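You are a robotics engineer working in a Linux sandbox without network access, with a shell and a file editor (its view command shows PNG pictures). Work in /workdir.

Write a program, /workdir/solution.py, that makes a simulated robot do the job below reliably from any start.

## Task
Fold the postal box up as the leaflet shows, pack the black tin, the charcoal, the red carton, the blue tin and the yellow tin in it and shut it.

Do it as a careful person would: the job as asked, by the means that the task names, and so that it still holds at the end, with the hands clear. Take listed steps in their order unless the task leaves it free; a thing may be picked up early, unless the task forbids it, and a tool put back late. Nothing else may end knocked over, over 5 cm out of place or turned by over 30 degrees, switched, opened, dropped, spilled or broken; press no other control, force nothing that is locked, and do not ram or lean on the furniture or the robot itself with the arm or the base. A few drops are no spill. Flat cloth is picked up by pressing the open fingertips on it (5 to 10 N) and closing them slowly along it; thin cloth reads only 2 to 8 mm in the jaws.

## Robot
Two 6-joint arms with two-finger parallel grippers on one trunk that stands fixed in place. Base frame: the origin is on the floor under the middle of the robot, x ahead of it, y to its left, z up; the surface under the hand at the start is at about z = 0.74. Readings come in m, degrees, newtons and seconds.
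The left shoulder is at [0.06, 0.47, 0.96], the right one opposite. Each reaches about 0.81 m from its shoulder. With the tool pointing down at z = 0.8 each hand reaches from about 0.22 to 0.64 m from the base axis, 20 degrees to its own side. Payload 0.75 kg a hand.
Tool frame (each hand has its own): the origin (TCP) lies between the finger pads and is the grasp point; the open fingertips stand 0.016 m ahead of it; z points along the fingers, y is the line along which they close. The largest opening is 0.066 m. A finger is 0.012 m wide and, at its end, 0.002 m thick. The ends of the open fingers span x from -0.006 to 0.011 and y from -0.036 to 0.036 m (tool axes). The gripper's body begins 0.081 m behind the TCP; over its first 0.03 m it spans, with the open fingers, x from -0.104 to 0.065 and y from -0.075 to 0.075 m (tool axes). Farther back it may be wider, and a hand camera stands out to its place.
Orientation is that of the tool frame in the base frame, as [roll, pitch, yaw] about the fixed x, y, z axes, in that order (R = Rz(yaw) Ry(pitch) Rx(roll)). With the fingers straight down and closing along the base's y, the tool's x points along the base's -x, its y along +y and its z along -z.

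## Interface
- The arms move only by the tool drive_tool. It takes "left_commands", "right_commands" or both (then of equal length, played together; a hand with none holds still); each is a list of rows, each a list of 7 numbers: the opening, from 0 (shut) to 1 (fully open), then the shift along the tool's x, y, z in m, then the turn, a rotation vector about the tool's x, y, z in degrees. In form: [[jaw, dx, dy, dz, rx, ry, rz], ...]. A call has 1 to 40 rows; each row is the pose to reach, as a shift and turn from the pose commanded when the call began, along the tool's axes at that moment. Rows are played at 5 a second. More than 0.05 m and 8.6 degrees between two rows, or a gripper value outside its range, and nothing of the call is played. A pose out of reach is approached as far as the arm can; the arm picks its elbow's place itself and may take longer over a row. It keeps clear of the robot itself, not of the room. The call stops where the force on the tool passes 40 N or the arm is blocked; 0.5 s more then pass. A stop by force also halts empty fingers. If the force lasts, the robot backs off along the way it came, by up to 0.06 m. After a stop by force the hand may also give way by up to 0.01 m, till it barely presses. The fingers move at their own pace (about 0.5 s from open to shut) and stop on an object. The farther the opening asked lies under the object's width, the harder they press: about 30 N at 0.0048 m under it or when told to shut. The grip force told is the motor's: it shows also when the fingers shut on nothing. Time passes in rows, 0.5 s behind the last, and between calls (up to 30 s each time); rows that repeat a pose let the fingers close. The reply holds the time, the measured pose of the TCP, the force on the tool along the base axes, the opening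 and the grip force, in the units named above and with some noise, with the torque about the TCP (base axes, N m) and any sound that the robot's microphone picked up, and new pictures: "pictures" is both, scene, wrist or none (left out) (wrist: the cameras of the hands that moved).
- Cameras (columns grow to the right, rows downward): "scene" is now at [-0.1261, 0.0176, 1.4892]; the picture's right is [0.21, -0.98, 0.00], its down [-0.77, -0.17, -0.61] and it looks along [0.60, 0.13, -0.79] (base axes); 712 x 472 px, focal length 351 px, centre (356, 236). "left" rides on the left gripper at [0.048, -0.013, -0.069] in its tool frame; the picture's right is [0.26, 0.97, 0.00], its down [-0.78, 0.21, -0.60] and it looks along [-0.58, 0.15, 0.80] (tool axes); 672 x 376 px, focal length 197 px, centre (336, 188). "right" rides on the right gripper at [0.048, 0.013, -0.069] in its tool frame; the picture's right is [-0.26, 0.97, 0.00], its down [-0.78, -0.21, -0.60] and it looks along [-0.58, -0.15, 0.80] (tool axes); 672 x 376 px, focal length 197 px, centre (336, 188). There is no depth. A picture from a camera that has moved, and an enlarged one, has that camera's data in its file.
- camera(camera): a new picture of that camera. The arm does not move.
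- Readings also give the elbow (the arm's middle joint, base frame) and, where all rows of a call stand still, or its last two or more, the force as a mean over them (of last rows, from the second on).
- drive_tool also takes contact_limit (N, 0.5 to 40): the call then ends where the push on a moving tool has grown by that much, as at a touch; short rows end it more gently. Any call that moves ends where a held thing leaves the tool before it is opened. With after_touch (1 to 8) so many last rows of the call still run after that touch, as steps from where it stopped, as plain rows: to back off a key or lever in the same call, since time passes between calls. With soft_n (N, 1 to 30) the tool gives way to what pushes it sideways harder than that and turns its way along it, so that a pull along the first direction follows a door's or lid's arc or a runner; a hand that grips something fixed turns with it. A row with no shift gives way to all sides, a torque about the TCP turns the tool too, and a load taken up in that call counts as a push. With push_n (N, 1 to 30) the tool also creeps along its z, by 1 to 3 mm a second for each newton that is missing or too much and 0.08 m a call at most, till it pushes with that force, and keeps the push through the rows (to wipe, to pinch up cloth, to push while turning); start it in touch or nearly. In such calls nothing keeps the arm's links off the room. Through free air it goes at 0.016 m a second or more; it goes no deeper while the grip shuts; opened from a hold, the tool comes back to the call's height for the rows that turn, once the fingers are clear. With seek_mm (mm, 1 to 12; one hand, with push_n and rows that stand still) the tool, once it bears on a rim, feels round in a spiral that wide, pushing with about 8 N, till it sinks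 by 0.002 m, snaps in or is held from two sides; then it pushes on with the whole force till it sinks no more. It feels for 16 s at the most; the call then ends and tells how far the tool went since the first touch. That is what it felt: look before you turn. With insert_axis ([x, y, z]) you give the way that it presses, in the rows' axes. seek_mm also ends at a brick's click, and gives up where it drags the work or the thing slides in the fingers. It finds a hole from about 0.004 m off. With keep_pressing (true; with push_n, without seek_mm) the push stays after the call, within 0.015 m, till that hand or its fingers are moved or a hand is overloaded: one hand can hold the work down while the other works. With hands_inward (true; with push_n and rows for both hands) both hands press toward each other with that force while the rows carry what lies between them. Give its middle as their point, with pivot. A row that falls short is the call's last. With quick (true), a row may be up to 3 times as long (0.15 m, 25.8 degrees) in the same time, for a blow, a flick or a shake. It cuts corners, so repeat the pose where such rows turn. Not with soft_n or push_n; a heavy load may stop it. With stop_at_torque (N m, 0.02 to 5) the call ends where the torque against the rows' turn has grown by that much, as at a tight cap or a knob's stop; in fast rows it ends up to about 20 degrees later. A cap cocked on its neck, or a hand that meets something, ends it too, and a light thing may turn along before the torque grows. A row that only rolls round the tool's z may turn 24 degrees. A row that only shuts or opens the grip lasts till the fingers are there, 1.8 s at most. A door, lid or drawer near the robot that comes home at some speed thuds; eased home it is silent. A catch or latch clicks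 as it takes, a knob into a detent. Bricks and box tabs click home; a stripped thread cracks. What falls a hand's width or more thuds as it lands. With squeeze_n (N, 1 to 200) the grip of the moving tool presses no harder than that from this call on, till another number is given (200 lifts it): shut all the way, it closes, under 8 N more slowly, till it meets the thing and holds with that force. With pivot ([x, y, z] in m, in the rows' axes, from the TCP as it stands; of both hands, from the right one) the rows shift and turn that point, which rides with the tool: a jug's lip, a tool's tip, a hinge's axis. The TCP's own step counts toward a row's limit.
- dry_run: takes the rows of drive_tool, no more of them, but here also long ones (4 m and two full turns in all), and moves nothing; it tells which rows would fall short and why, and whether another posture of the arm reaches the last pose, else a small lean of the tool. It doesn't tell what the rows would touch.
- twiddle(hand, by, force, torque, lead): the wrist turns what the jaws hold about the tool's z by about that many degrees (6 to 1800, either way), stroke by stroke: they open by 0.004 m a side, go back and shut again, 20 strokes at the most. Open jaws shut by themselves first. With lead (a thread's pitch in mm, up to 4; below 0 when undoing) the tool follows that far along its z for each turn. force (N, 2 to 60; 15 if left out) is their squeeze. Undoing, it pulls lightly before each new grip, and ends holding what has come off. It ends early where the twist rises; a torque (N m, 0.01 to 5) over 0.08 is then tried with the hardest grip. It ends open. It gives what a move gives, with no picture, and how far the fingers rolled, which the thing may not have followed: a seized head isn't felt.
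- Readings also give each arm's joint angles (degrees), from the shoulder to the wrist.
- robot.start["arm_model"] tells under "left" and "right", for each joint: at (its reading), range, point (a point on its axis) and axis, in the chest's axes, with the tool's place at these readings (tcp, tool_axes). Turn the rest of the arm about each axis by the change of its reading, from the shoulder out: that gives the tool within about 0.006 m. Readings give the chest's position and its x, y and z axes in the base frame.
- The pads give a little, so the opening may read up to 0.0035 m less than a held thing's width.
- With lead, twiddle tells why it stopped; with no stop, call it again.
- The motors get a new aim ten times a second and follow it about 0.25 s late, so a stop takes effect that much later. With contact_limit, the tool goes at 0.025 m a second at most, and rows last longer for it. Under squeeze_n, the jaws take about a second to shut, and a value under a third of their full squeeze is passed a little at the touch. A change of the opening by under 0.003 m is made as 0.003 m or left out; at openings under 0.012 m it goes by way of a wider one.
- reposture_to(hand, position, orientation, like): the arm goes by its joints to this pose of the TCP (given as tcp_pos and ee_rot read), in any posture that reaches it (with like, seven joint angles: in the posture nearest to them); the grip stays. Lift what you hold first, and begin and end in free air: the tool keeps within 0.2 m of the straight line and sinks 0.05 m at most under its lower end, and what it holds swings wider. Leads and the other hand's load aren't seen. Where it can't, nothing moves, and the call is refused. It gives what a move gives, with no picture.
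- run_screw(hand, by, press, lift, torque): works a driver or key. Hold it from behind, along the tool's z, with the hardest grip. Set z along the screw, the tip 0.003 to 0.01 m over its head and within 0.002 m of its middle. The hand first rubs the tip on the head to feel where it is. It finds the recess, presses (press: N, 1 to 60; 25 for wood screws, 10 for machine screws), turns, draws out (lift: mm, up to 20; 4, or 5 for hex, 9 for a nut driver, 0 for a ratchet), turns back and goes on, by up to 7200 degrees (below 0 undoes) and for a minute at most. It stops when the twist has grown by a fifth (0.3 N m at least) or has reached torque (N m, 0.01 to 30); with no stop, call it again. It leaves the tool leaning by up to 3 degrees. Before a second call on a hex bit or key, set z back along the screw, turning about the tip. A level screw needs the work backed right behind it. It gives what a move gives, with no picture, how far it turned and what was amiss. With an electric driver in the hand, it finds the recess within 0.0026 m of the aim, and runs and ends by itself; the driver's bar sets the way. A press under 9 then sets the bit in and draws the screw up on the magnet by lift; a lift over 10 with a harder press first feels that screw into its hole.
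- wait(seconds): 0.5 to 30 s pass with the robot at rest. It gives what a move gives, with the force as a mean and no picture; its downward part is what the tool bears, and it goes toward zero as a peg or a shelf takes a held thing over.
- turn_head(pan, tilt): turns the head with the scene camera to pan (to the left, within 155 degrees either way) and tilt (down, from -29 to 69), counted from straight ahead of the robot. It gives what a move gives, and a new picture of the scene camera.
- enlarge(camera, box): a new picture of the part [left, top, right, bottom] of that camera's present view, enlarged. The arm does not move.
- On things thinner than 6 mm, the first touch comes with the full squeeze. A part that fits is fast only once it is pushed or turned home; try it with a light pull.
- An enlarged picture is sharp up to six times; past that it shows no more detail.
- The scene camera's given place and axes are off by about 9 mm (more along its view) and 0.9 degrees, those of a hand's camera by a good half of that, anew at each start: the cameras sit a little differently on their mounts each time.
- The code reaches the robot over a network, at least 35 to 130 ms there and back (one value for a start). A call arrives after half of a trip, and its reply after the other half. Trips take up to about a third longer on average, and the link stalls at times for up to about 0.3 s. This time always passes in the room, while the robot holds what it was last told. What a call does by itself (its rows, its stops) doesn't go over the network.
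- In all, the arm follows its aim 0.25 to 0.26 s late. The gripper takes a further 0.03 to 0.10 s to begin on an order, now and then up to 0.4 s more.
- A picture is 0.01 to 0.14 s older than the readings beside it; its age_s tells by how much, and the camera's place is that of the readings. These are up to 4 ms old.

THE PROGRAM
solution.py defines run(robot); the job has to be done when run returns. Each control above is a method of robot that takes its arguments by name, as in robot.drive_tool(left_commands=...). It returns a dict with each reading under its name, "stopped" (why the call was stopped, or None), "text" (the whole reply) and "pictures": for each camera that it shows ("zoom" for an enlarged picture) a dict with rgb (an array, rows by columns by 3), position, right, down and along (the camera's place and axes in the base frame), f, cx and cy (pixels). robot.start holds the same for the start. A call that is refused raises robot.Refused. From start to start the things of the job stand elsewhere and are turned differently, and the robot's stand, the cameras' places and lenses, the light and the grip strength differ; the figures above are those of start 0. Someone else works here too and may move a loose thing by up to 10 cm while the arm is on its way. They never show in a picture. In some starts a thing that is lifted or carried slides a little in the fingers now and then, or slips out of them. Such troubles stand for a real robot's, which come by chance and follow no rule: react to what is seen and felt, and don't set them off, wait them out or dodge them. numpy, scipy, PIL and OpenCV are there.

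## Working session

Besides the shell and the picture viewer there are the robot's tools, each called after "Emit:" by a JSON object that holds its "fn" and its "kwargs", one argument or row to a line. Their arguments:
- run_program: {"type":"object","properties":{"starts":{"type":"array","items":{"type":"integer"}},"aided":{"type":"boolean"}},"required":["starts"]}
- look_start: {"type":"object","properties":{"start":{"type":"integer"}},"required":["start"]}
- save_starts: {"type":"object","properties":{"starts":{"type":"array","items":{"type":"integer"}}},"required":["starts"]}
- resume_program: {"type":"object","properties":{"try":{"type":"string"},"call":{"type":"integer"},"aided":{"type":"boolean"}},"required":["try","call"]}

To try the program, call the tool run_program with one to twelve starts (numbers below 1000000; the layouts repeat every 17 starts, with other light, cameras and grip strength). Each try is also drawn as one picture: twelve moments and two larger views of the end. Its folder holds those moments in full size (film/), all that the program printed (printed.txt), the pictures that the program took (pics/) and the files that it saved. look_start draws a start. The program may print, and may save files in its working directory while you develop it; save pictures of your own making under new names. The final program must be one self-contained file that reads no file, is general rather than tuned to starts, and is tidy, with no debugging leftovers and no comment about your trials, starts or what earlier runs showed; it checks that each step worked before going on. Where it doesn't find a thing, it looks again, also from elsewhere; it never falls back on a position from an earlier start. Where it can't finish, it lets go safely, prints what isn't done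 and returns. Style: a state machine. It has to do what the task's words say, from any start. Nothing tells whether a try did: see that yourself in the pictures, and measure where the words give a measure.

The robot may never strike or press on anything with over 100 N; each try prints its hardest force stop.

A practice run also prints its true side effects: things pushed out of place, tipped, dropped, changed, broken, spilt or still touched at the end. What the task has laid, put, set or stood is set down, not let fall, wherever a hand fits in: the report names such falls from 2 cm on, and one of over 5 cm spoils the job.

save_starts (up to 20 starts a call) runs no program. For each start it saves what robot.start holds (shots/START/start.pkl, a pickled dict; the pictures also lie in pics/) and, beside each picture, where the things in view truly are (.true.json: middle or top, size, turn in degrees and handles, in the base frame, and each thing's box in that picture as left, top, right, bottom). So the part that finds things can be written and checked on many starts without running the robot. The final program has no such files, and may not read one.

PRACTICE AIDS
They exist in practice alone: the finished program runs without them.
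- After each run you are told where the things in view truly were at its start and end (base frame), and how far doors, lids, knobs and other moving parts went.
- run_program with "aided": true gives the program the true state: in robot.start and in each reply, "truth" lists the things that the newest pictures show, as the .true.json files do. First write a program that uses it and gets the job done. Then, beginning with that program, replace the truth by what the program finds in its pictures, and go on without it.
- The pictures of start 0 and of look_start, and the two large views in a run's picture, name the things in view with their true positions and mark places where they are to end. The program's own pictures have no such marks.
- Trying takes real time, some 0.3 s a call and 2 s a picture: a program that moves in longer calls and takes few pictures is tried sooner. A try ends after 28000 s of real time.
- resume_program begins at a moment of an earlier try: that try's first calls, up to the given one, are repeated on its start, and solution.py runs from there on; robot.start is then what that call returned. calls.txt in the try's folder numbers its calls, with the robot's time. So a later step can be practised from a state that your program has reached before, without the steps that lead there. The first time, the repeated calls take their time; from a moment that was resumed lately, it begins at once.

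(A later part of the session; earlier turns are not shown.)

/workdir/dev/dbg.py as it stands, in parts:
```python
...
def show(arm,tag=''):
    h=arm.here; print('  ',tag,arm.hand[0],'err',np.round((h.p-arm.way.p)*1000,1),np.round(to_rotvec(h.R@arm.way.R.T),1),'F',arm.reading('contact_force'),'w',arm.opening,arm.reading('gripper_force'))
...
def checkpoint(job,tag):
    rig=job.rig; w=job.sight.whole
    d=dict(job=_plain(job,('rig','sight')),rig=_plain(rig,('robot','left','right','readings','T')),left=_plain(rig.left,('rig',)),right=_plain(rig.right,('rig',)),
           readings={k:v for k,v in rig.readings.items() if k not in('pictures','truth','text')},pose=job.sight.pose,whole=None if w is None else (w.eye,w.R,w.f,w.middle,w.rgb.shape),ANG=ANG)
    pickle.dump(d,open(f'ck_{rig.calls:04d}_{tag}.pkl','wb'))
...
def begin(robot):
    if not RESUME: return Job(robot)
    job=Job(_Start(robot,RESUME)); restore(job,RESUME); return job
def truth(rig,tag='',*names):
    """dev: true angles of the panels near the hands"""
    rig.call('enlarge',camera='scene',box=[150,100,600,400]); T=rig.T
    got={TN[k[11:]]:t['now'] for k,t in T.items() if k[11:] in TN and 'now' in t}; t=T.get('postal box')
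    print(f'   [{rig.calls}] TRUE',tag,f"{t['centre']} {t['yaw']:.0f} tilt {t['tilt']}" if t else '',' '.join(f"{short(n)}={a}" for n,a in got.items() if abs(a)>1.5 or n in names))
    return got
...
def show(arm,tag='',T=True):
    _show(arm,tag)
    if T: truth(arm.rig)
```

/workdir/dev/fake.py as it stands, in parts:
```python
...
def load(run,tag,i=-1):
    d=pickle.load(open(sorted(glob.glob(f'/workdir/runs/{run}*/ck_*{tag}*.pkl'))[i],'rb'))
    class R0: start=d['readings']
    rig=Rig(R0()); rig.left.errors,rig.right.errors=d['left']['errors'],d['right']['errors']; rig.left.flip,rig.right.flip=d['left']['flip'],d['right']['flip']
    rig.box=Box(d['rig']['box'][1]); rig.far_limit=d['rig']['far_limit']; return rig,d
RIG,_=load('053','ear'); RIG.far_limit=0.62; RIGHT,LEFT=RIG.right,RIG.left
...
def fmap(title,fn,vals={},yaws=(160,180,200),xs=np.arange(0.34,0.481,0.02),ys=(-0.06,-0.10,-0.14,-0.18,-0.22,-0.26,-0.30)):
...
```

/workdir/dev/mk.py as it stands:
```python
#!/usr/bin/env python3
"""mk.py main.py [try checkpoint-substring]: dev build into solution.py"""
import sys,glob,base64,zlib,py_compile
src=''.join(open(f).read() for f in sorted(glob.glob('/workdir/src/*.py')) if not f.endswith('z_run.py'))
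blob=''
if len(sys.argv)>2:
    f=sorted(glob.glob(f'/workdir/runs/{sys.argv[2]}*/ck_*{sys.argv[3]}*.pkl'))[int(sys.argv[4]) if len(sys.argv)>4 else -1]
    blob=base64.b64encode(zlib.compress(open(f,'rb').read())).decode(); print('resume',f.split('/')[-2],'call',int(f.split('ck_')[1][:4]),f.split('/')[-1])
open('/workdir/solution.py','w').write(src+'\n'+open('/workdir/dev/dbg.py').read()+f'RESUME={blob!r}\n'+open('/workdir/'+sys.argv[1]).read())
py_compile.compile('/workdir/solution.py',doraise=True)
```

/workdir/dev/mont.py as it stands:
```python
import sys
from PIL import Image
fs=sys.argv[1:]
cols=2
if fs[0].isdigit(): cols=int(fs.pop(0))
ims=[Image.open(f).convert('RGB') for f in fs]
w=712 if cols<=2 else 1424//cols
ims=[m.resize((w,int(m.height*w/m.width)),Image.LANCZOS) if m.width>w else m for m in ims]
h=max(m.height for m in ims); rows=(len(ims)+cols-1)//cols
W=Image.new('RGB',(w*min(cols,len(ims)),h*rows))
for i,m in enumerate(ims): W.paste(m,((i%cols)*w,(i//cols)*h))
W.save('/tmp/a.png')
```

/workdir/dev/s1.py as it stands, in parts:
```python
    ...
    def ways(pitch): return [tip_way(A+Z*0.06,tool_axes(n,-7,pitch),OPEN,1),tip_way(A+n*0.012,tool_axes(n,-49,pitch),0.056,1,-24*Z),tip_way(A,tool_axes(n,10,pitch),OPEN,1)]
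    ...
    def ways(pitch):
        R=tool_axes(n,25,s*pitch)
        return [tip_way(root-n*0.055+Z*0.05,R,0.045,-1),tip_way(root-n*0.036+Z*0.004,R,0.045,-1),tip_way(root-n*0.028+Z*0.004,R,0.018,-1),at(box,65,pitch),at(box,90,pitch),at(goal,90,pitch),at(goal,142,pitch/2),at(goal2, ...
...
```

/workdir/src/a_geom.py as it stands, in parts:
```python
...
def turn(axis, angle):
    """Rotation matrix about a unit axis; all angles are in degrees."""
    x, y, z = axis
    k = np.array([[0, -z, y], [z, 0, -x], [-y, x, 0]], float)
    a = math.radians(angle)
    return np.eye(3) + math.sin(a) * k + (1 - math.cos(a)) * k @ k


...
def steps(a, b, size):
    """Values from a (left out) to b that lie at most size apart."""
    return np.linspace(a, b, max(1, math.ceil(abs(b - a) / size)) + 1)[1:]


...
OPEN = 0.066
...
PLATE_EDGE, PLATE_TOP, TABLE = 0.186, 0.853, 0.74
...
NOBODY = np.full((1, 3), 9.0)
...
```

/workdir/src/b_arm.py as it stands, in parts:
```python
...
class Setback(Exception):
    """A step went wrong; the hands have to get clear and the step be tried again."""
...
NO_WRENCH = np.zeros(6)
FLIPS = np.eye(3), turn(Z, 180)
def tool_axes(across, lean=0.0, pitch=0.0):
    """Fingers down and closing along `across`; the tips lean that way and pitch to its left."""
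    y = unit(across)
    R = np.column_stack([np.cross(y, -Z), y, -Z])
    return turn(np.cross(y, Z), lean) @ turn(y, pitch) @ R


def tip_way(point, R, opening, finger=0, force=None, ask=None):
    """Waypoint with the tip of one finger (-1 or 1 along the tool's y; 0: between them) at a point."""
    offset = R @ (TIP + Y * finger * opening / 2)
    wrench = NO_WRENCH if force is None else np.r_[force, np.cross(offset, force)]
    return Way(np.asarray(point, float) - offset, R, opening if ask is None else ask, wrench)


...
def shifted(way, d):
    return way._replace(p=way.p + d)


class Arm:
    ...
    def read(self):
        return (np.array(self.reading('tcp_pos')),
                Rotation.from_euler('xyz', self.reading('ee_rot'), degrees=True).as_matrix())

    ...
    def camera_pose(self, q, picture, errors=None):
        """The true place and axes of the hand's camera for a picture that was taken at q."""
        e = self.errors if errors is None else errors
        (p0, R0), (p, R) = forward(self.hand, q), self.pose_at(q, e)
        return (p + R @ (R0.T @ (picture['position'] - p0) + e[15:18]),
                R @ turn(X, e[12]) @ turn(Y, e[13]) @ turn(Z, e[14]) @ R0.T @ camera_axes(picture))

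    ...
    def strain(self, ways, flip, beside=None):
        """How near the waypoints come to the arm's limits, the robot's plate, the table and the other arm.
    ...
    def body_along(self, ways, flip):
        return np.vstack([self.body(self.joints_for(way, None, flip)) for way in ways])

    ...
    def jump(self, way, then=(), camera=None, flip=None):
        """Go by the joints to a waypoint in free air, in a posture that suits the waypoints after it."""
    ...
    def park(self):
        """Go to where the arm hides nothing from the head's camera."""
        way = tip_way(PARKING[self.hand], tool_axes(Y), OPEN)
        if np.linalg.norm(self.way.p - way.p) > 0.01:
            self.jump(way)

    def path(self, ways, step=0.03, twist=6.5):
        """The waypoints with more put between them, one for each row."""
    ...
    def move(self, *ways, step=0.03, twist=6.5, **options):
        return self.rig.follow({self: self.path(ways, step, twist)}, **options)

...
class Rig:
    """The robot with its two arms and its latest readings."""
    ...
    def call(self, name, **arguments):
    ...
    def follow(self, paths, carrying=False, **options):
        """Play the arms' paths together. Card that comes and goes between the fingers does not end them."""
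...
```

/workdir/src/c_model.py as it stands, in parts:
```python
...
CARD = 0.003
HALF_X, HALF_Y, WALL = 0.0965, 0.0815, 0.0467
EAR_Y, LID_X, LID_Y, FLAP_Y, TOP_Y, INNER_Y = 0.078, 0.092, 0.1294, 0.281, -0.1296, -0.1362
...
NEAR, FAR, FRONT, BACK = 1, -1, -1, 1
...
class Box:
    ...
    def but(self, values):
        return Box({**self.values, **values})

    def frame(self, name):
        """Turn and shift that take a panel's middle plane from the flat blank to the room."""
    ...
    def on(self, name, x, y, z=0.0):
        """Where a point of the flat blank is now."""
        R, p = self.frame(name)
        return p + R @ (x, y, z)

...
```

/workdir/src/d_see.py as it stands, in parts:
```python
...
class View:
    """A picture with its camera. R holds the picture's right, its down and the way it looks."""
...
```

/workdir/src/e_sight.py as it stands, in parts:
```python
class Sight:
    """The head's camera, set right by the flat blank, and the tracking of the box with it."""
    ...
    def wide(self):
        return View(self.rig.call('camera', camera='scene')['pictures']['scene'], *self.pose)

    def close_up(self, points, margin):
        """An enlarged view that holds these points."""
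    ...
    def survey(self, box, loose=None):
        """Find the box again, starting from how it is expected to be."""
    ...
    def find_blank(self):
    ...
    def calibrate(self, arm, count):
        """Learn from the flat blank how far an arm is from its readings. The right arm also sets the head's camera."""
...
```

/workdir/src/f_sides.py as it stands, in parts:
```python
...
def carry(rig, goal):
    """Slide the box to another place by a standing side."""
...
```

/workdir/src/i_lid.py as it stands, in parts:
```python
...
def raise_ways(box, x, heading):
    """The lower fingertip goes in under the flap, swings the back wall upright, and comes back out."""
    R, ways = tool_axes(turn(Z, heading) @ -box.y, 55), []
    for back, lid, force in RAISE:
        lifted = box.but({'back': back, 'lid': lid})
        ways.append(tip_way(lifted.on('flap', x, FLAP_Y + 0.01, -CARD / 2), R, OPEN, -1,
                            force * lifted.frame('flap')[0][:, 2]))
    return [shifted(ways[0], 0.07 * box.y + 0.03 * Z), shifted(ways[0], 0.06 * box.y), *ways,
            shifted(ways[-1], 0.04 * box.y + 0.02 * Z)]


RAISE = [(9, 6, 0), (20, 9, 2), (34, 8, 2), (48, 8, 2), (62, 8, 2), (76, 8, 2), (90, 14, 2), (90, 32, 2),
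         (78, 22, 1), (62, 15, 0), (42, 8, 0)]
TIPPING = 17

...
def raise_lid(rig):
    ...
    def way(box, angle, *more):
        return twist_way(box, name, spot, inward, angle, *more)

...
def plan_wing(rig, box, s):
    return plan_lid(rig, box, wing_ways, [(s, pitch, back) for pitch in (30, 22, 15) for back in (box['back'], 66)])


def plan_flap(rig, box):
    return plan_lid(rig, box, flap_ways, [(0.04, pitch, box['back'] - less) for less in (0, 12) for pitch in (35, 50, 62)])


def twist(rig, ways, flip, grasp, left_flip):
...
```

View /tmp/a.png

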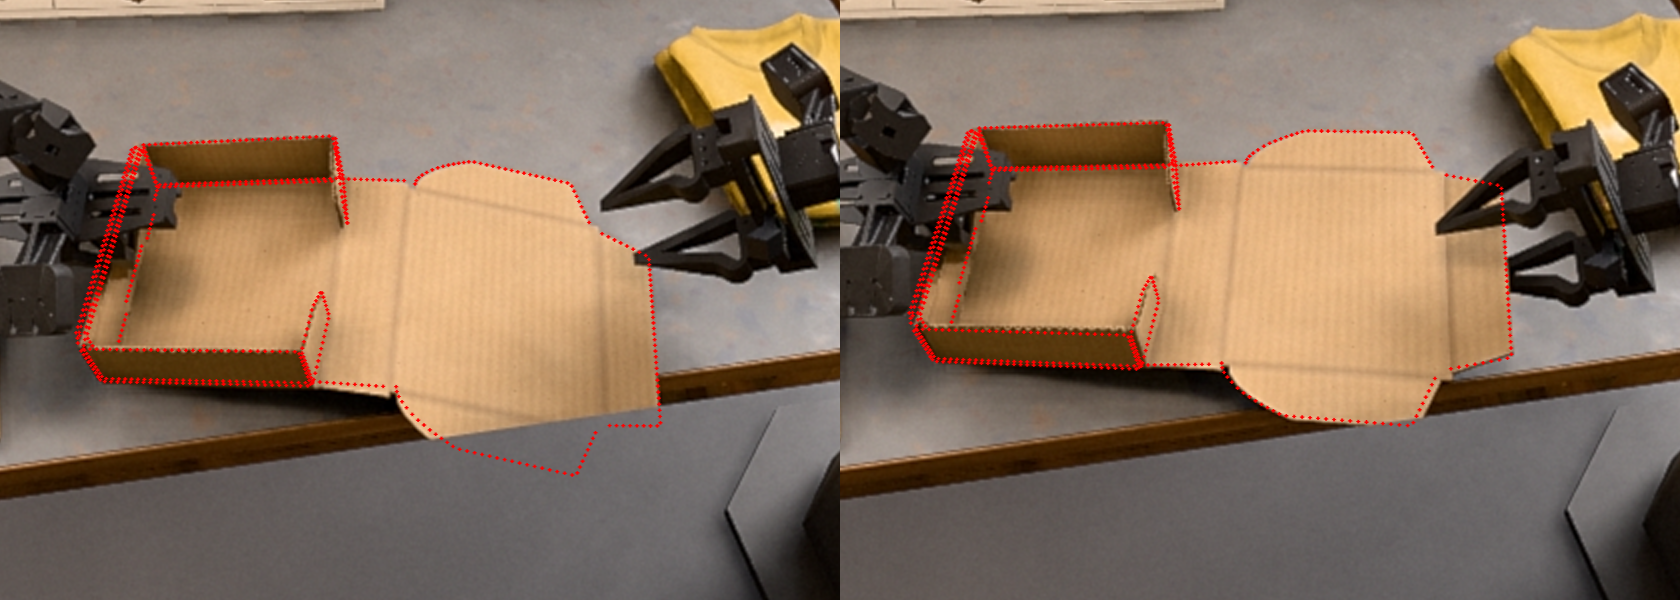

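```bash
cd /workdir
python3 - <<'E'
s=open('src/i_lid.py').read()
s=s.replace("RAISE = [(9, 6, 0), (20, 9, 2),","RAISE = [(11, 6, 0), (22, 8, 2),").replace("TIPPING = 17","TIPPING = 15")
s=s.replace("shifted(ways[0], 0.07 * box.y + 0.03 * Z), shifted(ways[0], 0.06 * box.y)","shifted(ways[0], 0.1 * box.y + 0.02 * Z), shifted(ways[0], 0.085 * box.y)")
open('src/i_lid.py','w').write(s)
E
cat > dev/m7.py <<'E'
class Job:
    def __init__(self,robot): self.rig=Rig(robot); self.sight=Sight(self.rig); self.n=0
def P(x,y,yaw): return {'x':x,'y':y,'yaw':yaw}
def look(job,tag,exp={},loose={}):
    truth(job.rig,tag); job.rig.right.park(); job.rig.left.park(); job.sight.survey(job.rig.box.but(exp),loose); job.n+=1; checkpoint(job,tag)
def run(robot):
    job=begin(robot); rig,sight=job.rig,job.sight
    if rig.box['back']<30:
        raise_lid(rig); look(job,'raise',{'back':47,'lid':11},{'back':(0,90),'lid':(0,40)})
        if rig.box['back']<30: return
    for s in (NEAR,FAR):
        if rig.box['wing',s]<50:
            if s==FAR: g=P(0.385,-0.12,160); carry(rig,rig.box.but(g)); look(job,'carry',g)
            twist(rig,*plan_wing(rig,rig.box,s)); look(job,'wing',{('wing',s):90},{'back':(20,90),('wing',s):(0,110)})
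    twist(rig,*plan_flap(rig,rig.box)); look(job,'flap',{'flap':65},{'back':(20,90),'flap':(0,110)})
E
python3 dev/mk.py dev/m7.py 062 home
```

```text
resume 062_start3 call 359 ck_0359_home.pkl
```

Emit:
{"fn": "resume_program", "kwargs": {
  "try": "062_start3",
  "call": 359,
  "aided": true
}}

```text
start 3: the program ran to its end; ended at 740 s after 107 calls; force stops 0; side effects: none; picture: runs/065_start3/film.png
truly, at the start (base frame, m): postal box middle [0.441, -0.193, 0.742], turned -150.0 degrees; black tin middle [0.546, 0.134, 0.758], turned -84.0 degrees; postal box inside top [0.442, -0.195, 0.743], turned -150.0 degrees; charcoal middle [0.471, 0.135, 0.758], turned -91.0 degrees; red carton middle [0.406, 0.135, 0.757], turned -98.0 degrees; blue tin middle [0.342, 0.172, 0.758], turned -91.0 degrees; yellow tin middle [0.311, 0.103, 0.758], turned -91.0 degrees; postal box right front ear middle [0.283, -0.162, 0.742], turned to -0.0 degrees (shut 90.0, open 0.0); postal box front wall middle [0.387, -0.102, 0.742], turned to -0.0 degrees (shut 90.0, open 0.0); postal box wall top middle [0.373, -0.079, 0.742], turned to 0.0 degrees (shut 90.0, open 0.0); postal box inner wall middle [0.36, -0.055, 0.742], turned to 0.0 degrees (shut 90.0, open 0.0); order board middle [0.426, 0.135, 0.744], turned -91.0 degrees; postal box right side middle [0.337, -0.255, 0.742], turned to -0.0 degrees (shut 90.0, open 0.0); postal box left front ear middle [0.49, -0.04, 0.742], turned to -0.0 degrees (shut 90.0, open 0.0); top rail middle [0.35, 0.35, 0.746], turned -90.0 degrees; picture ledge middle [0.505, 0.272, 0.748], turned 0.0 degrees
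truly, at the end (base frame, m): postal box middle [0.383, -0.112, 0.741], turned 158.0 degrees; black tin middle [0.546, 0.134, 0.758], turned -84.0 degrees; postal box inside top [0.383, -0.114, 0.743], turned 158.0 degrees; charcoal middle [0.471, 0.135, 0.758], turned -91.0 degrees; red carton middle [0.406, 0.135, 0.757], turned -98.0 degrees; blue tin middle [0.342, 0.172, 0.758], turned -91.0 degrees; yellow tin middle [0.311, 0.103, 0.758], turned -91.0 degrees; ledge peg middle [0.333, 0.49, 0.747], turned -90.0 degrees; wing nut middle [0.335, 0.542, 0.749], turned -90.0 degrees; top rail middle [0.35, 0.35, 0.746], turned -90.0 degrees; wing nut middle [0.335, 0.608, 0.749], turned -90.0 degrees; folded yellow painting shirt middle [0.46, -0.625, 0.771], turned -89.0 degrees; postal box lid flap middle [0.304, -0.312, 0.902], turned to 65.5 degrees (shut 90.0, open 0.0); folded yellow painting shirt middle [0.47, -0.62, 0.75], turned -91.0 degrees; easel foot middle [0.5, 0.42, 0.766], turned -90.0 degrees; ledge peg middle [0.333, 0.66, 0.747], turned -90.0 degrees
truly, parts that move: postal box right front ear turns from 90 (shut) to 0 (open) degrees: -0 at the start, -0 to 89.8 on the way, 89.6 at the end; postal box front wall turns from 90 (shut) to 0 (open) degrees: -0 at the start, -0 to 90.5 on the way, 89.4 at the end; postal box wall top turns from 90 (shut) to 0 (open) degrees: 0 at the start, 0 to 90.4 on the way, 85.2 at the end; postal box inner wall turns from 90 (shut) to 0 (open) degrees: 0 at the start, 0 to 94.3 on the way, 93.9 at the end; postal box right side turns from 90 (shut) to 0 (open) degrees: -0 at the start, -0 to 89.3 on the way, 89 at the end; postal box left front ear turns from 90 (shut) to 0 (open) degrees: -0 at the start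, -0 to -0 on the way, -0 at the end; postal box lid flap turns from 90 (shut) to 0 (open) degrees: 0.2 at the start, -15.5 to 112.1 on the way, 65.5 at the end; postal box left side turns from 90 (shut) to 0 (open) degrees: 89.2 at the start, 89.1 to 89.3 on the way, 89.1 at the end
] F [-4.9, -1.1, 0.8] w 0.0022 33.3
   [394] TRUE  [0.393, -0.133, 0.742] 179 tilt 0 front=90.0 top=88.8 wingN=153.7 flap=-15.5 lid=11.6 sideN=89.2 sideF=89.2 earNb=85.3 back=41.3
   [401] TRUE wing [0.394, -0.135, 0.741] 178 tilt 0 top=87.6 front=89.4 flap=-4.6 wingN=90.9 sideN=89.2 sideF=89.2 lid=11.3 earNb=85.2 earFb=85.2
[405] survey t=637.6 true [0.394, -0.135] 178, est [ 0.392 -0.137] 178.3, back=/43, flap=-4.6/0, wingN=/87
   [414] TRUE carry [0.383, -0.117, 0.741] 159 tilt 0 sideN=89.0 earNb=84.8 wingN=90.8 back=39.4 top=87.6 inner=91.6 lid=11.1 front=89.4 earFb=85.0
[418] survey t=654.7 true [0.383, -0.117] 159, est [ 0.381 -0.119] 158.5
   pinched r err [-0.7  0.8 -0.8] [0.1 0.2 0.2] F [5.6, 0.3, -5.2] w 0.0018 32.6
   [426] TRUE  [0.381, -0.114, 0.742] 159 tilt 0 inner=93.0 front=89.6 top=87.6 sideN=89.0 sideF=89.2 flap=-4.6 lid=11.4 earNb=84.9
   half r err [0.8 0.8 0.4] [ 0.2  0.2 -0.7] F [10.7, 4.4, -0.7] w 0.0018 32.7
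   [428] TRUE  [0.381, -0.114, 0.742] 159 tilt 1 inner=93.0 front=89.9 top=87.6 wingF=76.6 flap=-4.6 sideN=89.1 lid=11.0 sideF=89.2 earFb=85.0
   twisted r err [-0.5 -0.7  0.5] [ 1.1  0.3 -1.1] F [6.0, 4.5, -3.2] w 0.0018 32.8
   [431] TRUE  [0.381, -0.114, 0.743] 159 tilt 1 inner=93.0 front=90.2 top=87.6 wingF=154.6 flap=-14.3 lid=9.6 sideN=89.1 sideF=89.2 wingN=90.8
   [438] TRUE wing [0.381, -0.114, 0.741] 158 tilt 0 top=86.1 inner=93.0 front=89.4 flap=-4.7 wingF=91.5 sideN=89.1 sideF=89.1 lid=11.4 earNb=84.8
[442] survey t=697.5 true [0.381, -0.114] 158, est [ 0.379 -0.116] 158.4, front=/90, back=/41, lid=/7, earNb=/85, wingF=/95
   pinched r err [0.5 0.4 1.5] [ 0.3 -0.1  0.1] F [0.4, 8.8, 0.4] w 0.0018 32.8
   [450] TRUE  [0.38, -0.111, 0.742] 158 tilt 0 inner=94.3 front=90.0 top=86.3 wingN=90.8 sideN=89.1 lid=10.8 sideF=89.1 earNb=84.6
   half r err [-1.   0.7 -1.2] [ 0.6 -0.3 -0.1] F [-2.0, -5.9, -2.4] w 0.0018 32.8
   [452] TRUE  [0.379, -0.111, 0.742] 158 tilt 1 inner=94.3 front=90.0 top=86.3 flap=57.8 wingN=90.8 lid=12.0 sideN=89.1 sideF=89.1 wingF=91.4
   twisted r err [ 0.8  4.5 -1.5] [ 0.9 -0.5  0.4] F [0.6, -0.9, 2.6] w 0.0018 32.9
   [455] TRUE  [0.376, -0.114, 0.742] 159 tilt 0 inner=94.0 front=89.5 top=86.6 flap=112.1 wingN=90.9 lid=21.8 sideN=89.1 sideF=89.1 wingF=91.4
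   [462] TRUE flap [0.383, -0.112, 0.741] 158 tilt 0 top=85.2 inner=93.9 front=89.4 flap=65.5 wingN=90.8 sideN=89.0 lid=11.3 sideF=89.1 earNb=84.4
[466] survey t=740.1 true [0.383, -0.112] 158, est [ 0.381 -0.114] 158.5, flap=65.5/61, wingF=/93
```

```bash
cd /workdir; head -22 runs/065_start3/printed.txt | cut -c1-200; ls runs/065_start3/pics/*.png | tail -3; python3 dev/mont.py $(ls runs/065_start3/pics/*.png | tail -1)
```

```text
   under r err [ 1.6 -1.1 -0.8] [-0.4  0.  -0. ] F [9.8, -4.2, -5.4] w 0.0659 0.1
   [366] TRUE  [0.395, -0.134, 0.763] 179 tilt 15 inner=90.4 front=89.5 top=90.2 sideN=89.2 sideF=89.2 earNb=83.6
   lowered l err [-0.7  2.8 -0.4] [-0.   0.8  0.2] F [-5.4, 15.6, 18.7] w 0.0083 33.3
   [368] TRUE  [0.395, -0.134, 0.742] 179 tilt 1 front=90.2 top=90.2 lid=8.0 sideN=89.2 sideF=89.2 earNb=83.6 earFb=82.9
   up r err [-0.7  0.5 -2.7] [-0.2  0.3 -0. ] F [-6.6, -4.7, 0.7] w 0.0659 0.1
   [371] TRUE  [0.395, -0.134, 0.743] 179 tilt 1 front=90.5 top=90.2 sideN=89.3 lid=28.4 sideF=89.3 back=90.5 earNb=90.0
   [376] TRUE raise [0.395, -0.135, 0.741] 179 tilt 0 top=88.8 front=89.4 sideN=89.3 sideF=89.3 lid=12.0 earNb=85.6 earFb=85.5
[381] survey t=592.9 true [0.395, -0.135] 179, est [ 0.392 -0.137] 179.3, back=/46, lid=/9, flap=1.4/0
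   pinched r err [-0.3  1.5  1.6] [ 0.3 -0.4  0.2] F [3.3, -1.4, -1.8] w 0.0018 32.8
   [389] TRUE  [0.394, -0.133, 0.742] 179 tilt 1 front=90.3 top=88.8 sideN=89.3 sideF=89.3 lid=10.7 earNb=85.7 earFb=85.7
   half r err [-1.3  0.7 -1. ] [-0.2  0.   0.9] F [-7.0, -3.1, -3.0] w 0.0018 32.6
   [391] TRUE  [0.393, -0.133, 0.742] 179 tilt 0 front=89.7 top=88.8 wingN=76.3 sideN=89.2 lid=13.3 sideF=89.2 earNb=85.4 earFb=85.4
   twisted r err [ 0.5  0.1 -0.3] [ 0.5 -0.4  1.2] F [-4.9, -1.1, 0.8] w 0.0022 33.3
   [394] TRUE  [0.393, -0.133, 0.742] 179 tilt 0 front=90.0 top=88.8 wingN=153.7 flap=-15.5 lid=11.6 sideN=89.2 sideF=89.2 earNb=85.3 back=41.3
   [401] TRUE wing [0.394, -0.135, 0.741] 178 tilt 0 top=87.6 front=89.4 flap=-4.6 wingN=90.9 sideN=89.2 sideF=89.2 lid=11.3 earNb=85.2 earFb=85.2
[405] survey t=637.6 true [0.394, -0.135] 178, est [ 0.392 -0.137] 178.3, back=/43, flap=-4.6/0, wingN=/87
   [414] TRUE carry [0.383, -0.117, 0.741] 159 tilt 0 sideN=89.0 earNb=84.8 wingN=90.8 back=39.4 top=87.6 inner=91.6 lid=11.1 front=89.4 earFb=85.0
[418] survey t=654.7 true [0.383, -0.117] 159, est [ 0.381 -0.119] 158.5
   pinched r err [-0.7  0.8 -0.8] [0.1 0.2 0.2] F [5.6, 0.3, -5.2] w 0.0018 32.6
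   [426] TRUE  [0.381, -0.114, 0.742] 159 tilt 0 inner=93.0 front=89.6 top=87.6 sideN=89.0 sideF=89.2 flap=-4.6 lid=11.4 earNb=84.9
   half r err [0.8 0.8 0.4] [ 0.2  0.2 -0.7] F [10.7, 4.4, -0.7] w 0.0018 32.7
   [428] TRUE  [0.381, -0.114, 0.742] 159 tilt 1 inner=93.0 front=89.9 top=87.6 wingF=76.6 flap=-4.6 sideN=89.1 lid=11.0 sideF=89.2 earFb=85.0
runs/065_start3/pics/523_zoom.png
runs/065_start3/pics/531_zoom.png
runs/065_start3/pics/535_zoom.png
```

View /tmp/a.png

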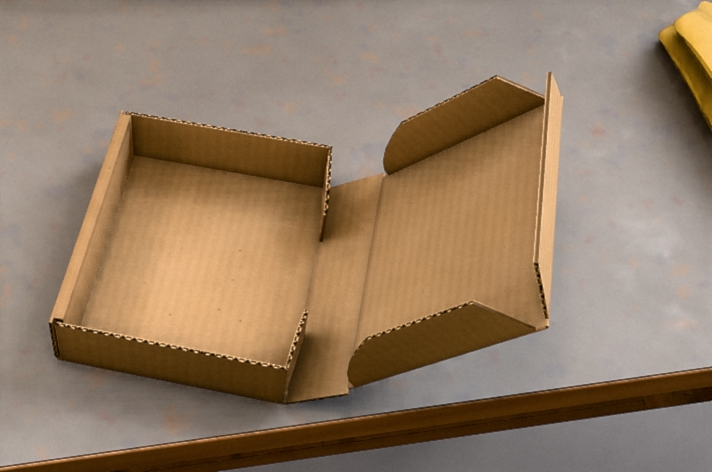

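```bash
cd /workdir
cat > src/k_shut.py <<'E'


# ------------------------------------------------------------------ shutting
# The right hand pushes the lid over, then bears on it with one finger and backs the box with the other,
# while a finger of the left hand pushes the flap in behind the front wall.

def on_lid(box, x, along, lid, back=90):
    """A spot on the outside of the lid, and the lid's inward normal."""
    lidded = box.but({'back': back, 'lid': lid})
    return lidded.on('lid', x, LID_Y + along, -CARD / 2), lidded.frame('lid')[0][:, 2]


def swing_ways(box, x, pitch):
    """The shut fingers swing the lid up and forward, and open."""
    ways = []
    for back, lid, along, lean, opening, force in (
            (box['back'] - 14, box['lid'], 0.07, 62, 0, 0), (box['back'], box['lid'], 0.07, 62, 0, 0),
            (62, 15, 0.07, 60, 0, 1.5), (78, 19, 0.068, 57, 0, 2.5), (90, 25, 0.065, 52, 0, 4),
            (90, 38, 0.061, 44, 0, 5), (90, 43, 0.059, 38, OPEN, 5)):
        spot, normal = on_lid(box, x, along, lid, back)
        ways.append(tip_way(spot, tool_axes(-box.y, lean, pitch), opening, 1, force * normal))
    return [shifted(ways[0], 0.05 * box.y), *ways]


def clamp_way(box, x, pitch, lid, force=5, backing=0):
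    """The front finger on the lid and the other one behind the back wall."""
    spot, normal = on_lid(box, x, 0.058, lid)
    lean = math.degrees(math.acos((box(0, HALF_Y + 0.0025) - spot) @ box.y / OPEN))
    return tip_way(spot, tool_axes(-box.y, lean, pitch), OPEN, 1, force * normal - backing * box.y)


def flap_way(box, heading, lid, flap, force=0):
    tucked = box.but({'back': 90, 'lid': lid, 'flap': flap})
    return tip_way(tucked.on('flap', 0, FLAP_Y + 0.027, -CARD / 2), tool_axes(turn(Z, heading) @ box.y, 50), 0, 0,
                   force * tucked.frame('flap')[0][:, 2])


def stop_ways(box, heading):
    """The shut fingers in front of the front wall, to keep the box from sliding."""
    low = tip_way(box(0, -HALF_Y - 0.003, 0.028), tool_axes(turn(Z, heading) @ box.y, 50), 0)
    return [shifted(low, -0.04 * box.y + 0.04 * Z), shifted(low, -0.03 * box.y), low]


def plan_shut(rig, box):
    left, right = rig.left, rig.right
    for heading, left_flip in itertools.product((0, 12, 24), FLIPS):
        pushing = stop_ways(box, heading) + [flap_way(box, heading, 70, a, 7) for a in (30, 106)]
        if left.strain(pushing, left_flip, NOBODY) <= 0:
            beside = left.body_along(pushing[-1:], left_flip)
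            for x, pitch, flip in itertools.product((0, -0.04), (0, 10, -10), FLIPS):
                ways = swing_ways(box, x, pitch) + [clamp_way(box, x, pitch, a, 12) for a in (52, 70, 90)]
                if right.strain(ways, flip, beside) <= 0:
                    return heading, left_flip, x, pitch, flip
    raise Setback('the lid is out of reach')


def shut_lid(rig):
    left, right, box = rig.left, rig.right, rig.box
    heading, left_flip, x, pitch, flip = plan_shut(rig, box)
    stop, swing = stop_ways(box, heading), swing_ways(box, x, pitch)

    def clamp(*a):
        return clamp_way(box, x, pitch, *a)

    def push(*a):
        return flap_way(box, heading, *a)

    left.jump(stop[0], flip=left_flip)
    left.move(stop[0], *stop, step=0.015)
    right.jump(swing[0], flip=flip)
    right.move(swing[0], swing[0], *swing[:-1], step=0.012)
    show(right, 'swung')
    right.move(*[swing[-2]._replace(opening=w) for w in ()], *right.path(swing[-1:], twist=1)[:-1], swing[-1], swing[-1])
    show(right, 'opened')
    right.move(*[clamp(a) for a in steps(48, 70, 2)], clamp(70))
    show(right, 'clamped')
    left.move(stop[1], shifted(push(70, 30), -0.03 * box.y - 0.02 * Z), shifted(push(70, 30), -0.01 * box.y), push(70, 30), step=0.015)
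    show(left, 'before')
    shares = np.linspace(0, 1, 8)
    rig.follow({left: [push(70, a) for a in (40, 50, 58)] + [push(70, 62 + 44 * k, 7 * k) for k in (*shares, 1, 1)],
                right: [clamp(70)] * 3 + [clamp(70, 5 + 2 * k, 5 * k) for k in shares]})
    show(left, 'pushed'); show(right, 'pushed', False)
    rig.follow({left: [push(min(a, 77), 106 - 0.6 * (a - 70), 7) for a in steps(70, 81, 1)],
                right: [clamp(a, 7 + 0.4 * (a - 70), 5) for a in (*steps(70, 81, 1), 81, 81)]})
    show(left, 'in'); show(right, 'in', False)
    rig.follow({left: [shifted(left.way._replace(wrench=NO_WRENCH), k * (0.4 * Z - box.y)) for k in (0.003, 0.012, 0.03, 0.05)],
                right: [clamp(81, 11, b) for b in (2, 0)]})
    show(right, 'left gone')
    right.move(*[clamp(a, 13) for a in steps(81, 92, 1.5)])
    rig.call('wait', seconds=7)
    show(right, 'down')
    right.move(clamp(90, 0), shifted(clamp(90, 0), 0.006 * Z + 0.006 * box.y), shifted(clamp(90, 0), 0.07 * Z + 0.04 * box.y), step=0.015)
E
cat > dev/f1.py <<'E'
exec(open('/workdir/dev/fake.py').read())
TRAY={**EARS,'front':90,'top':90,'inner':90}; LID={**TRAY,'back':41,'lid':11}
Ys=(0.02,-0.02,-0.06,-0.12,-0.16,-0.2); Xs=np.arange(0.32,0.461,0.02); YW=(158,180,195,210)
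fmap('shut',lambda b: plan_shut(RIG,b) and '#',LID,ys=Ys,xs=Xs,yaws=YW)
E
python3 dev/f1.py
cat > dev/m8.py <<'E'
class Job:
    def __init__(self,robot): self.rig=Rig(robot); self.sight=Sight(self.rig); self.n=0
def P(x,y,yaw): return {'x':x,'y':y,'yaw':yaw}
def look(job,tag,exp={},loose={}):
    truth(job.rig,tag); job.rig.right.park(); job.rig.left.park(); job.sight.survey(job.rig.box.but(exp),loose); job.n+=1; checkpoint(job,tag)
def run(robot):
    job=begin(robot); rig,sight=job.rig,job.sight
    if rig.box['yaw']%360<170: g=P(0.38,-0.09,185); carry(rig,rig.box.but(g)); look(job,'carry',g)
    shut_lid(rig); rig.call('wait',seconds=10); look(job,'shut',{'back':90,'lid':90,'flap':90},{'back':(40,90),'lid':(30,92)})
E
python3 dev/mk.py dev/m8.py 065 flap
```

```text
shut  x= [0.32 0.34 0.36 0.38 0.4  0.42 0.44 0.46] (158, 180, 195, 210)
  y=0.02 ########   ########   #######.   ..#.....
  y=-0.02 ########   ########   #######.   ..#.....
  y=-0.06 ########   ########   #######.   ..###...
  y=-0.12 ########   ########   ########   ..###...
  y=-0.16 #######.   ########   ########   ....#...
  y=-0.20 #####...   ########   ########   ....#...
  21 ms each
resume 065_start3 call 466 ck_0466_flap.pkl
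```

```bash
cd /workdir; python3 - <<'E'
s=open('src/k_shut.py').read()
s=s.replace("right.move(*[swing[-2]._replace(opening=w) for w in ()], *right.path(swing[-1:], twist=1)[:-1], swing[-1], swing[-1])","right.move(swing[-1], swing[-1], twist=0.7)")
open('src/k_shut.py','w').write(s)
E
python3 dev/mk.py dev/m8.py 065 flap
```

```text
resume 065_start3 call 466 ck_0466_flap.pkl
```

Emit:
{"fn": "resume_program", "kwargs": {
  "try": "065_start3",
  "call": 466,
  "aided": true
}}

```text
start 3: the program ran to its end; ended at 816 s after 43 calls; force stops 0; side effects: none; picture: runs/066_start3/film.png
truly, at the start (base frame, m): postal box middle [0.441, -0.193, 0.742], turned -150.0 degrees; black tin middle [0.546, 0.134, 0.758], turned -84.0 degrees; postal box inside top [0.442, -0.195, 0.743], turned -150.0 degrees; charcoal middle [0.471, 0.135, 0.758], turned -91.0 degrees; red carton middle [0.406, 0.135, 0.757], turned -98.0 degrees; blue tin middle [0.342, 0.172, 0.758], turned -91.0 degrees; yellow tin middle [0.311, 0.103, 0.758], turned -91.0 degrees; postal box right front ear middle [0.283, -0.162, 0.742], turned to -0.0 degrees (shut 90.0, open 0.0); postal box front wall middle [0.387, -0.102, 0.742], turned to -0.0 degrees (shut 90.0, open 0.0); postal box wall top middle [0.373, -0.079, 0.742], turned to 0.0 degrees (shut 90.0, open 0.0); postal box inner wall middle [0.36, -0.055, 0.742], turned to 0.0 degrees (shut 90.0, open 0.0); order board middle [0.426, 0.135, 0.744], turned -91.0 degrees; postal box right side middle [0.337, -0.255, 0.742], turned to -0.0 degrees (shut 90.0, open 0.0); postal box left front ear middle [0.49, -0.04, 0.742], turned to -0.0 degrees (shut 90.0, open 0.0); top rail middle [0.35, 0.35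, 0.746], turned -90.0 degrees; picture ledge middle [0.505, 0.272, 0.748], turned 0.0 degrees
truly, at the end (base frame, m): postal box middle [0.377, -0.096, 0.741], turned -176.0 degrees; black tin middle [0.546, 0.134, 0.758], turned -84.0 degrees; charcoal middle [0.471, 0.135, 0.758], turned -91.0 degrees; red carton middle [0.406, 0.135, 0.757], turned -98.0 degrees; blue tin middle [0.342, 0.172, 0.758], turned -91.0 degrees; yellow tin middle [0.311, 0.103, 0.758], turned -91.0 degrees; ledge peg middle [0.333, 0.49, 0.747], turned -90.0 degrees; wing nut middle [0.335, 0.542, 0.749], turned -90.0 degrees; top rail middle [0.35, 0.35, 0.746], turned -90.0 degrees; wing nut middle [0.335, 0.608, 0.749], turned -90.0 degrees; folded yellow painting shirt middle [0.46, -0.625, 0.771], turned -89.0 degrees; folded yellow painting shirt middle [0.47, -0.62, 0.75], turned -91.0 degrees; easel foot middle [0.5, 0.42, 0.766], turned -90.0 degrees; ledge peg middle [0.333, 0.66, 0.747], turned -90.0 degrees; weighted easel sole middle [0.485, 0.575, 0.754], turned -90.0 degrees; easel upright middle [0.505, 0.363, 0.749], turned -90.0 degrees
truly, parts that move: postal box right front ear turns from 90 (shut) to 0 (open) degrees: -0 at the start, -0 to 89.6 on the way, 89.6 at the end; postal box front wall turns from 90 (shut) to 0 (open) degrees: -0 at the start, -0 to 90.5 on the way, 89.4 at the end; postal box wall top turns from 90 (shut) to 0 (open) degrees: 0 at the start, 0 to 90.4 on the way, 85.2 at the end; postal box inner wall turns from 90 (shut) to 0 (open) degrees: 0 at the start, 0 to 93.9 on the way, 93.9 at the end; postal box right side turns from 90 (shut) to 0 (open) degrees: -0 at the start, -0 to 89.6 on the way, 89.6 at the end; postal box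 left front ear turns from 90 (shut) to 0 (open) degrees: -0 at the start, -0 to -0 on the way, -0 at the end; postal box lid flap turns from 90 (shut) to 0 (open) degrees: 0.2 at the start, -15.5 to 112.1 on the way, 85 at the end; postal box left side turns from 90 (shut) to 0 (open) degrees: 89.2 at the start, 89.1 to 89.6 on the way, 89.6 at the end
   [476] TRUE carry [0.378, -0.089, 0.741] -176 tilt 0 sideN=88.9 earNb=84.2 wingN=90.8 back=36.5 top=85.2 inner=93.9 front=89.4 lid=10.9 earFb=84.4
[482] survey t=758.0 true [0.378, -0.089] -176, est [ 0.376 -0.093] -175.7, wingN=/89
   swung r err [-2.5  1.6  0. ] [ 0.4 -0.   0.1] F [-4.3, -4.0, 0.3] w 0.0 25.9
   [487] TRUE  [0.378, -0.087, 0.741] -176 tilt 0 front=89.4 lid=31.6 top=85.2 inner=93.9 back=90.5 wingN=90.8 wingF=91.4 flap=65.4 earNb=90.0
   opened r err [-1.5  1.9 -0.8] [ 0.1 -0.1  0.5] F [1.5, 0.1, 6.6] w 0.0659 0.5
   [489] TRUE  [0.379, -0.087, 0.741] -176 tilt 0 front=89.4 top=85.2 inner=93.9 lid=37.3 back=90.5 earNb=90.0 earFb=90.0 wingN=90.8 wingF=91.4
   clamped r err [-2.2 -1.1 -3.8] [-0.5  0.1  0.2] F [-6.7, -4.0, 6.9] w 0.0659 1.0
   [491] TRUE  [0.379, -0.087, 0.741] -176 tilt 0 front=89.4 top=85.2 back=90.4 flap=65.3 lid=67.4 earNb=89.9 earFb=89.9 wingN=90.8 wingF=91.4
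   before l err [-0.3  1.5 -2. ] [ 0.5 -0.1  0.2] F [-6.5, 7.8, 2.6] w 0.0 23.6
   [493] TRUE  [0.379, -0.087, 0.741] -176 tilt 0 flap=65.3 back=90.5 lid=68.0 top=85.2 earNb=90.0 earFb=90.0 front=89.4 wingN=90.8 wingF=91.4
   pushed l err [-1.9 -3.2  1.6] [ 0.1 -0.1 -0. ] F [-6.8, 11.8, 4.5] w 0.0 24.0
   [495] TRUE  [0.379, -0.092, 0.741] -176 tilt 0 flap=106.1 top=85.2 back=89.7 lid=67.8 inner=93.9 front=89.4 earNb=89.6 earFb=89.6 wingN=90.8
   pushed r err [-3.5  2.  -0.9] [-0.1  0.5  0.4] F [-2.0, -4.4, -2.4] w 0.0659 0.2
   in l err [-3.1 -5.7  4. ] [-0.7  0.1 -0.3] F [6.6, -6.9, -6.0] w 0.0 24.2
   [497] TRUE  [0.376, -0.092, 0.741] -176 tilt 0 top=85.2 flap=89.6 back=87.1 inner=93.9 front=89.4 lid=89.0 earNb=89.3 earFb=89.4 wingN=90.6
   in r err [-6.3  0.5 -8.2] [-0.7  0.6  0.5] F [-3.4, -4.9, 5.8] w 0.0659 0.5
   left gone r err [-6.3 -3.1 -8.3] [-1.3  0.9  1.1] F [-0.9, -0.1, -3.7] w 0.0659 0.7
   [499] TRUE  [0.375, -0.095, 0.741] -176 tilt 0 back=87.1 lid=89.3 top=85.2 earNb=89.3 earFb=89.4 flap=89.4 front=89.4 inner=93.9 wingN=90.6
   down r err [-4.  -2.9 -3.9] [-0.8 -0.1  1.6] F [-6.5, -4.7, 17.1] w 0.0659 0.8
   [502] TRUE  [0.376, -0.096, 0.741] -176 tilt 0 back=90.5 lid=92.0 top=85.2 earNb=90.0 earFb=90.0 front=89.4 inner=93.9 flap=88.3 wingN=90.4
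   [505] TRUE shut [0.377, -0.096, 0.741] -176 tilt 0 top=85.2 front=89.4 inner=93.9 flap=85.0 back=87.5 lid=94.7 earFb=89.4 earNb=89.4
[509] survey t=815.7 true [0.377, -0.096] -176, est [ 0.375 -0.099] -175.6, back=/90, lid=/91, flap=/90
```

```bash
cd /workdir; P=($(ls runs/066_start3/pics/*.png | tail -11)); echo ${P[@]}; python3 dev/mont.py 2 ${P[2]} ${P[4]} ${P[5]} ${P[10]}
```

```text
runs/066_start3/pics/552_zoom.png runs/066_start3/pics/557_zoom.png runs/066_start3/pics/559_zoom.png runs/066_start3/pics/561_zoom.png runs/066_start3/pics/563_zoom.png runs/066_start3/pics/565_zoom.png runs/066_start3/pics/567_zoom.png runs/066_start3/pics/569_zoom.png runs/066_start3/pics/572_zoom.png runs/066_start3/pics/576_zoom.png runs/066_start3/pics/580_zoom.png
```

View /tmp/a.png

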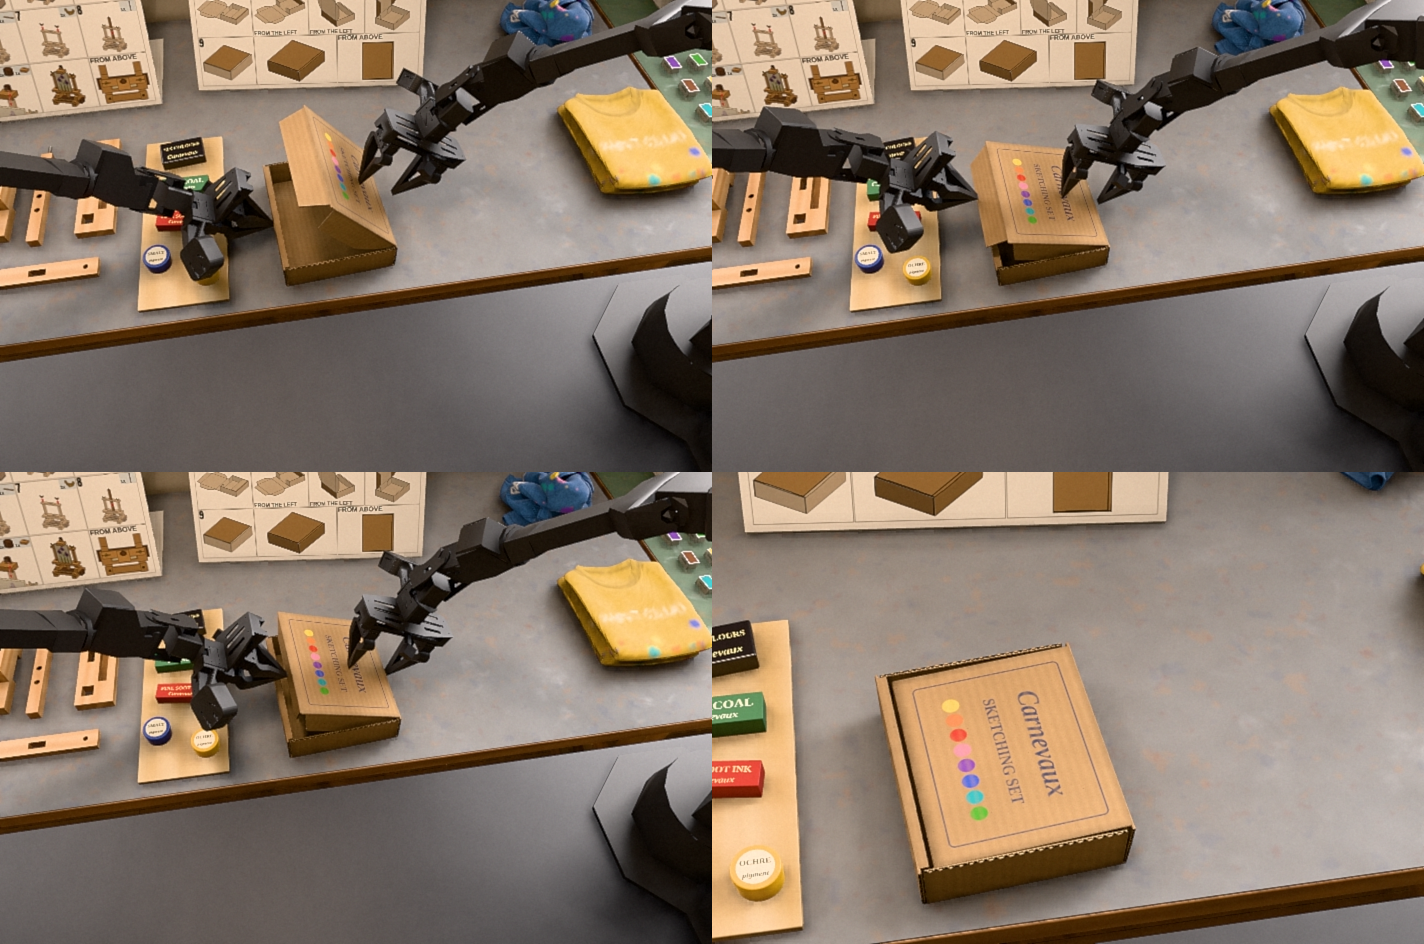

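```bash
cd /workdir
python3 - <<'E'
import json,glob,cv2,numpy as np
ims=[]; sizes={}
for k in range(17):
    f=glob.glob(f'shots/{k}/pics/*scene.png')[0]; T=json.load(open(f.replace('.png','.true.json'))); T=T['things'] if isinstance(T,dict) else T
    T={t['name']:t for t in T}
    b=T['order board']
    row=[]
    for n in ('black tin','charcoal','red carton','blue tin','yellow tin'):
        if n in T:
            t=T[n]; sizes.setdefault(n,set()).add(tuple(t['size'])); row.append('(%+.3f %+.3f %4.0f)'%(t['centre'][0]-b['centre'][0],t['centre'][1]-b['centre'][1],t['yaw']+90))
        else: row.append(' '*20)
    print(k,b['centre'][:2],b['yaw']+90,*row)
print(sizes)
E
ls shots/3/pics; grep -L xx runs/0[34]*/printed.txt | head -30; ls -d runs/*start[0-24-9]* runs/*start1*
```

```text
0 [0.398, 0.15] 4.0 (+0.120 +0.008   11) (+0.045 +0.003    3) (-0.020 -0.001   -3) (-0.087 +0.030    4) (-0.112 -0.042    4)
000_left.json
000_left.png
000_left.true.json
000_right.json
000_right.png
000_right.true.json
000_scene.json
000_scene.png
000_scene.true.json
runs/030_start2/printed.txt
runs/031_start2/printed.txt
runs/032_start2/printed.txt
runs/033_start2/printed.txt
runs/034_start2/printed.txt
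runs/035_start2/printed.txt
runs/036_start2/printed.txt
runs/037_start2/printed.txt
runs/038_start2/printed.txt
runs/039_start2/printed.txt
runs/040_start12/printed.txt
runs/040_start9/printed.txt
runs/041_start2/printed.txt
runs/041_start3/printed.txt
runs/041_start8/printed.txt
runs/041_start9/printed.txt
runs/042_start3/printed.txt
runs/043_start3/printed.txt
runs/044_start3/printed.txt
runs/045_start3/printed.txt
runs/046_start3/printed.txt
runs/047_start3/printed.txt
runs/048_start3/printed.txt
runs/049_start3/printed.txt
runs/002_start0
runs/003_start2
runs/004_start2
runs/005_start2
runs/006_start2
runs/007_start2
runs/007_start8
runs/008_start2
runs/009_start2
runs/010_start2
runs/011_start2
runs/012_start2
runs/013_start2
runs/014_start2
runs/015_start2
runs/016_start2
runs/017_start2
runs/018_start2
runs/019_start2
runs/020_start2
runs/021_start2
runs/022_start2
runs/023_start2
runs/024_start2
runs/025_start2
runs/026_start2
runs/027_start2
runs/028_start2
runs/029_start2
runs/030_start2
runs/031_start2
runs/032_start2
runs/033_start2
runs/034_start2
runs/035_start2
runs/036_start2
runs/037_start2
runs/038_start2
runs/039_start2
runs/040_start12
runs/040_start12
runs/040_start9
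runs/041_start2
runs/041_start8
runs/041_start9Traceback (most recent call last):
  File "<stdin>", line 6, in <module>
KeyError: 'order board'
```

```bash
cd /workdir; cat > dev/m1.py <<'E'
class Job:
    def __init__(self,robot): self.rig=Rig(robot); self.sight=Sight(self.rig)
def run(robot):
    job=begin(robot); rig,sight=job.rig,job.sight
    rig.left.park(); rig.right.park(); sight.find_blank()
    sight.calibrate(rig.right,14); sight.survey(rig.box)
    sight.calibrate(rig.left,12); sight.survey(rig.box)
    checkpoint(job,'cal')
    data={'box':rig.box.values,'views':[]}
    def keep(kind,v): data['views'].append((kind,dict(rgb=v.rgb.astype(np.uint8),f=v.f,cx=v.middle[0]+.5,cy=v.middle[1]+.5),v.eye,v.R))
    keep('wide',sight.wide())
    keep('zoom',sight.close_up(np.array([(x,y,TABLE) for x in (0.25,0.62) for y in (-0.05,0.3)]),5))
    data['T']=T=dict(rig.T); arm=rig.left
    for n,pitch in (('black tin',30),('charcoal',20),('red carton',25),('blue tin',10),('yellow tin',0)):
        if n not in T: continue
        t=T[n]; across=turn(Z,t['yaw']+90)@X
        for lean in (0,8,16,24):
            way=tip_way(np.array(t['centre'])+0.06*Z,tool_axes(across,lean,-pitch),OPEN)
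            flip=max(FLIPS,key=lambda f:(way.R@f)[1,0])
            if arm.strain([way],flip)<=0: break
        else: continue
        arm.jump(way,flip=flip); arm.move(way,way)
        pic=rig.call('camera',camera='left')['pictures']['left']
        keep(n,View(pic,*arm.camera_pose(arm.joints,pic))); data['T'+n]=dict(rig.T)
    arm.park()
    pickle.dump(data,open('goods.pkl','wb'))
E
python3 dev/mk.py dev/m1.py
```

```text
(no output)
```

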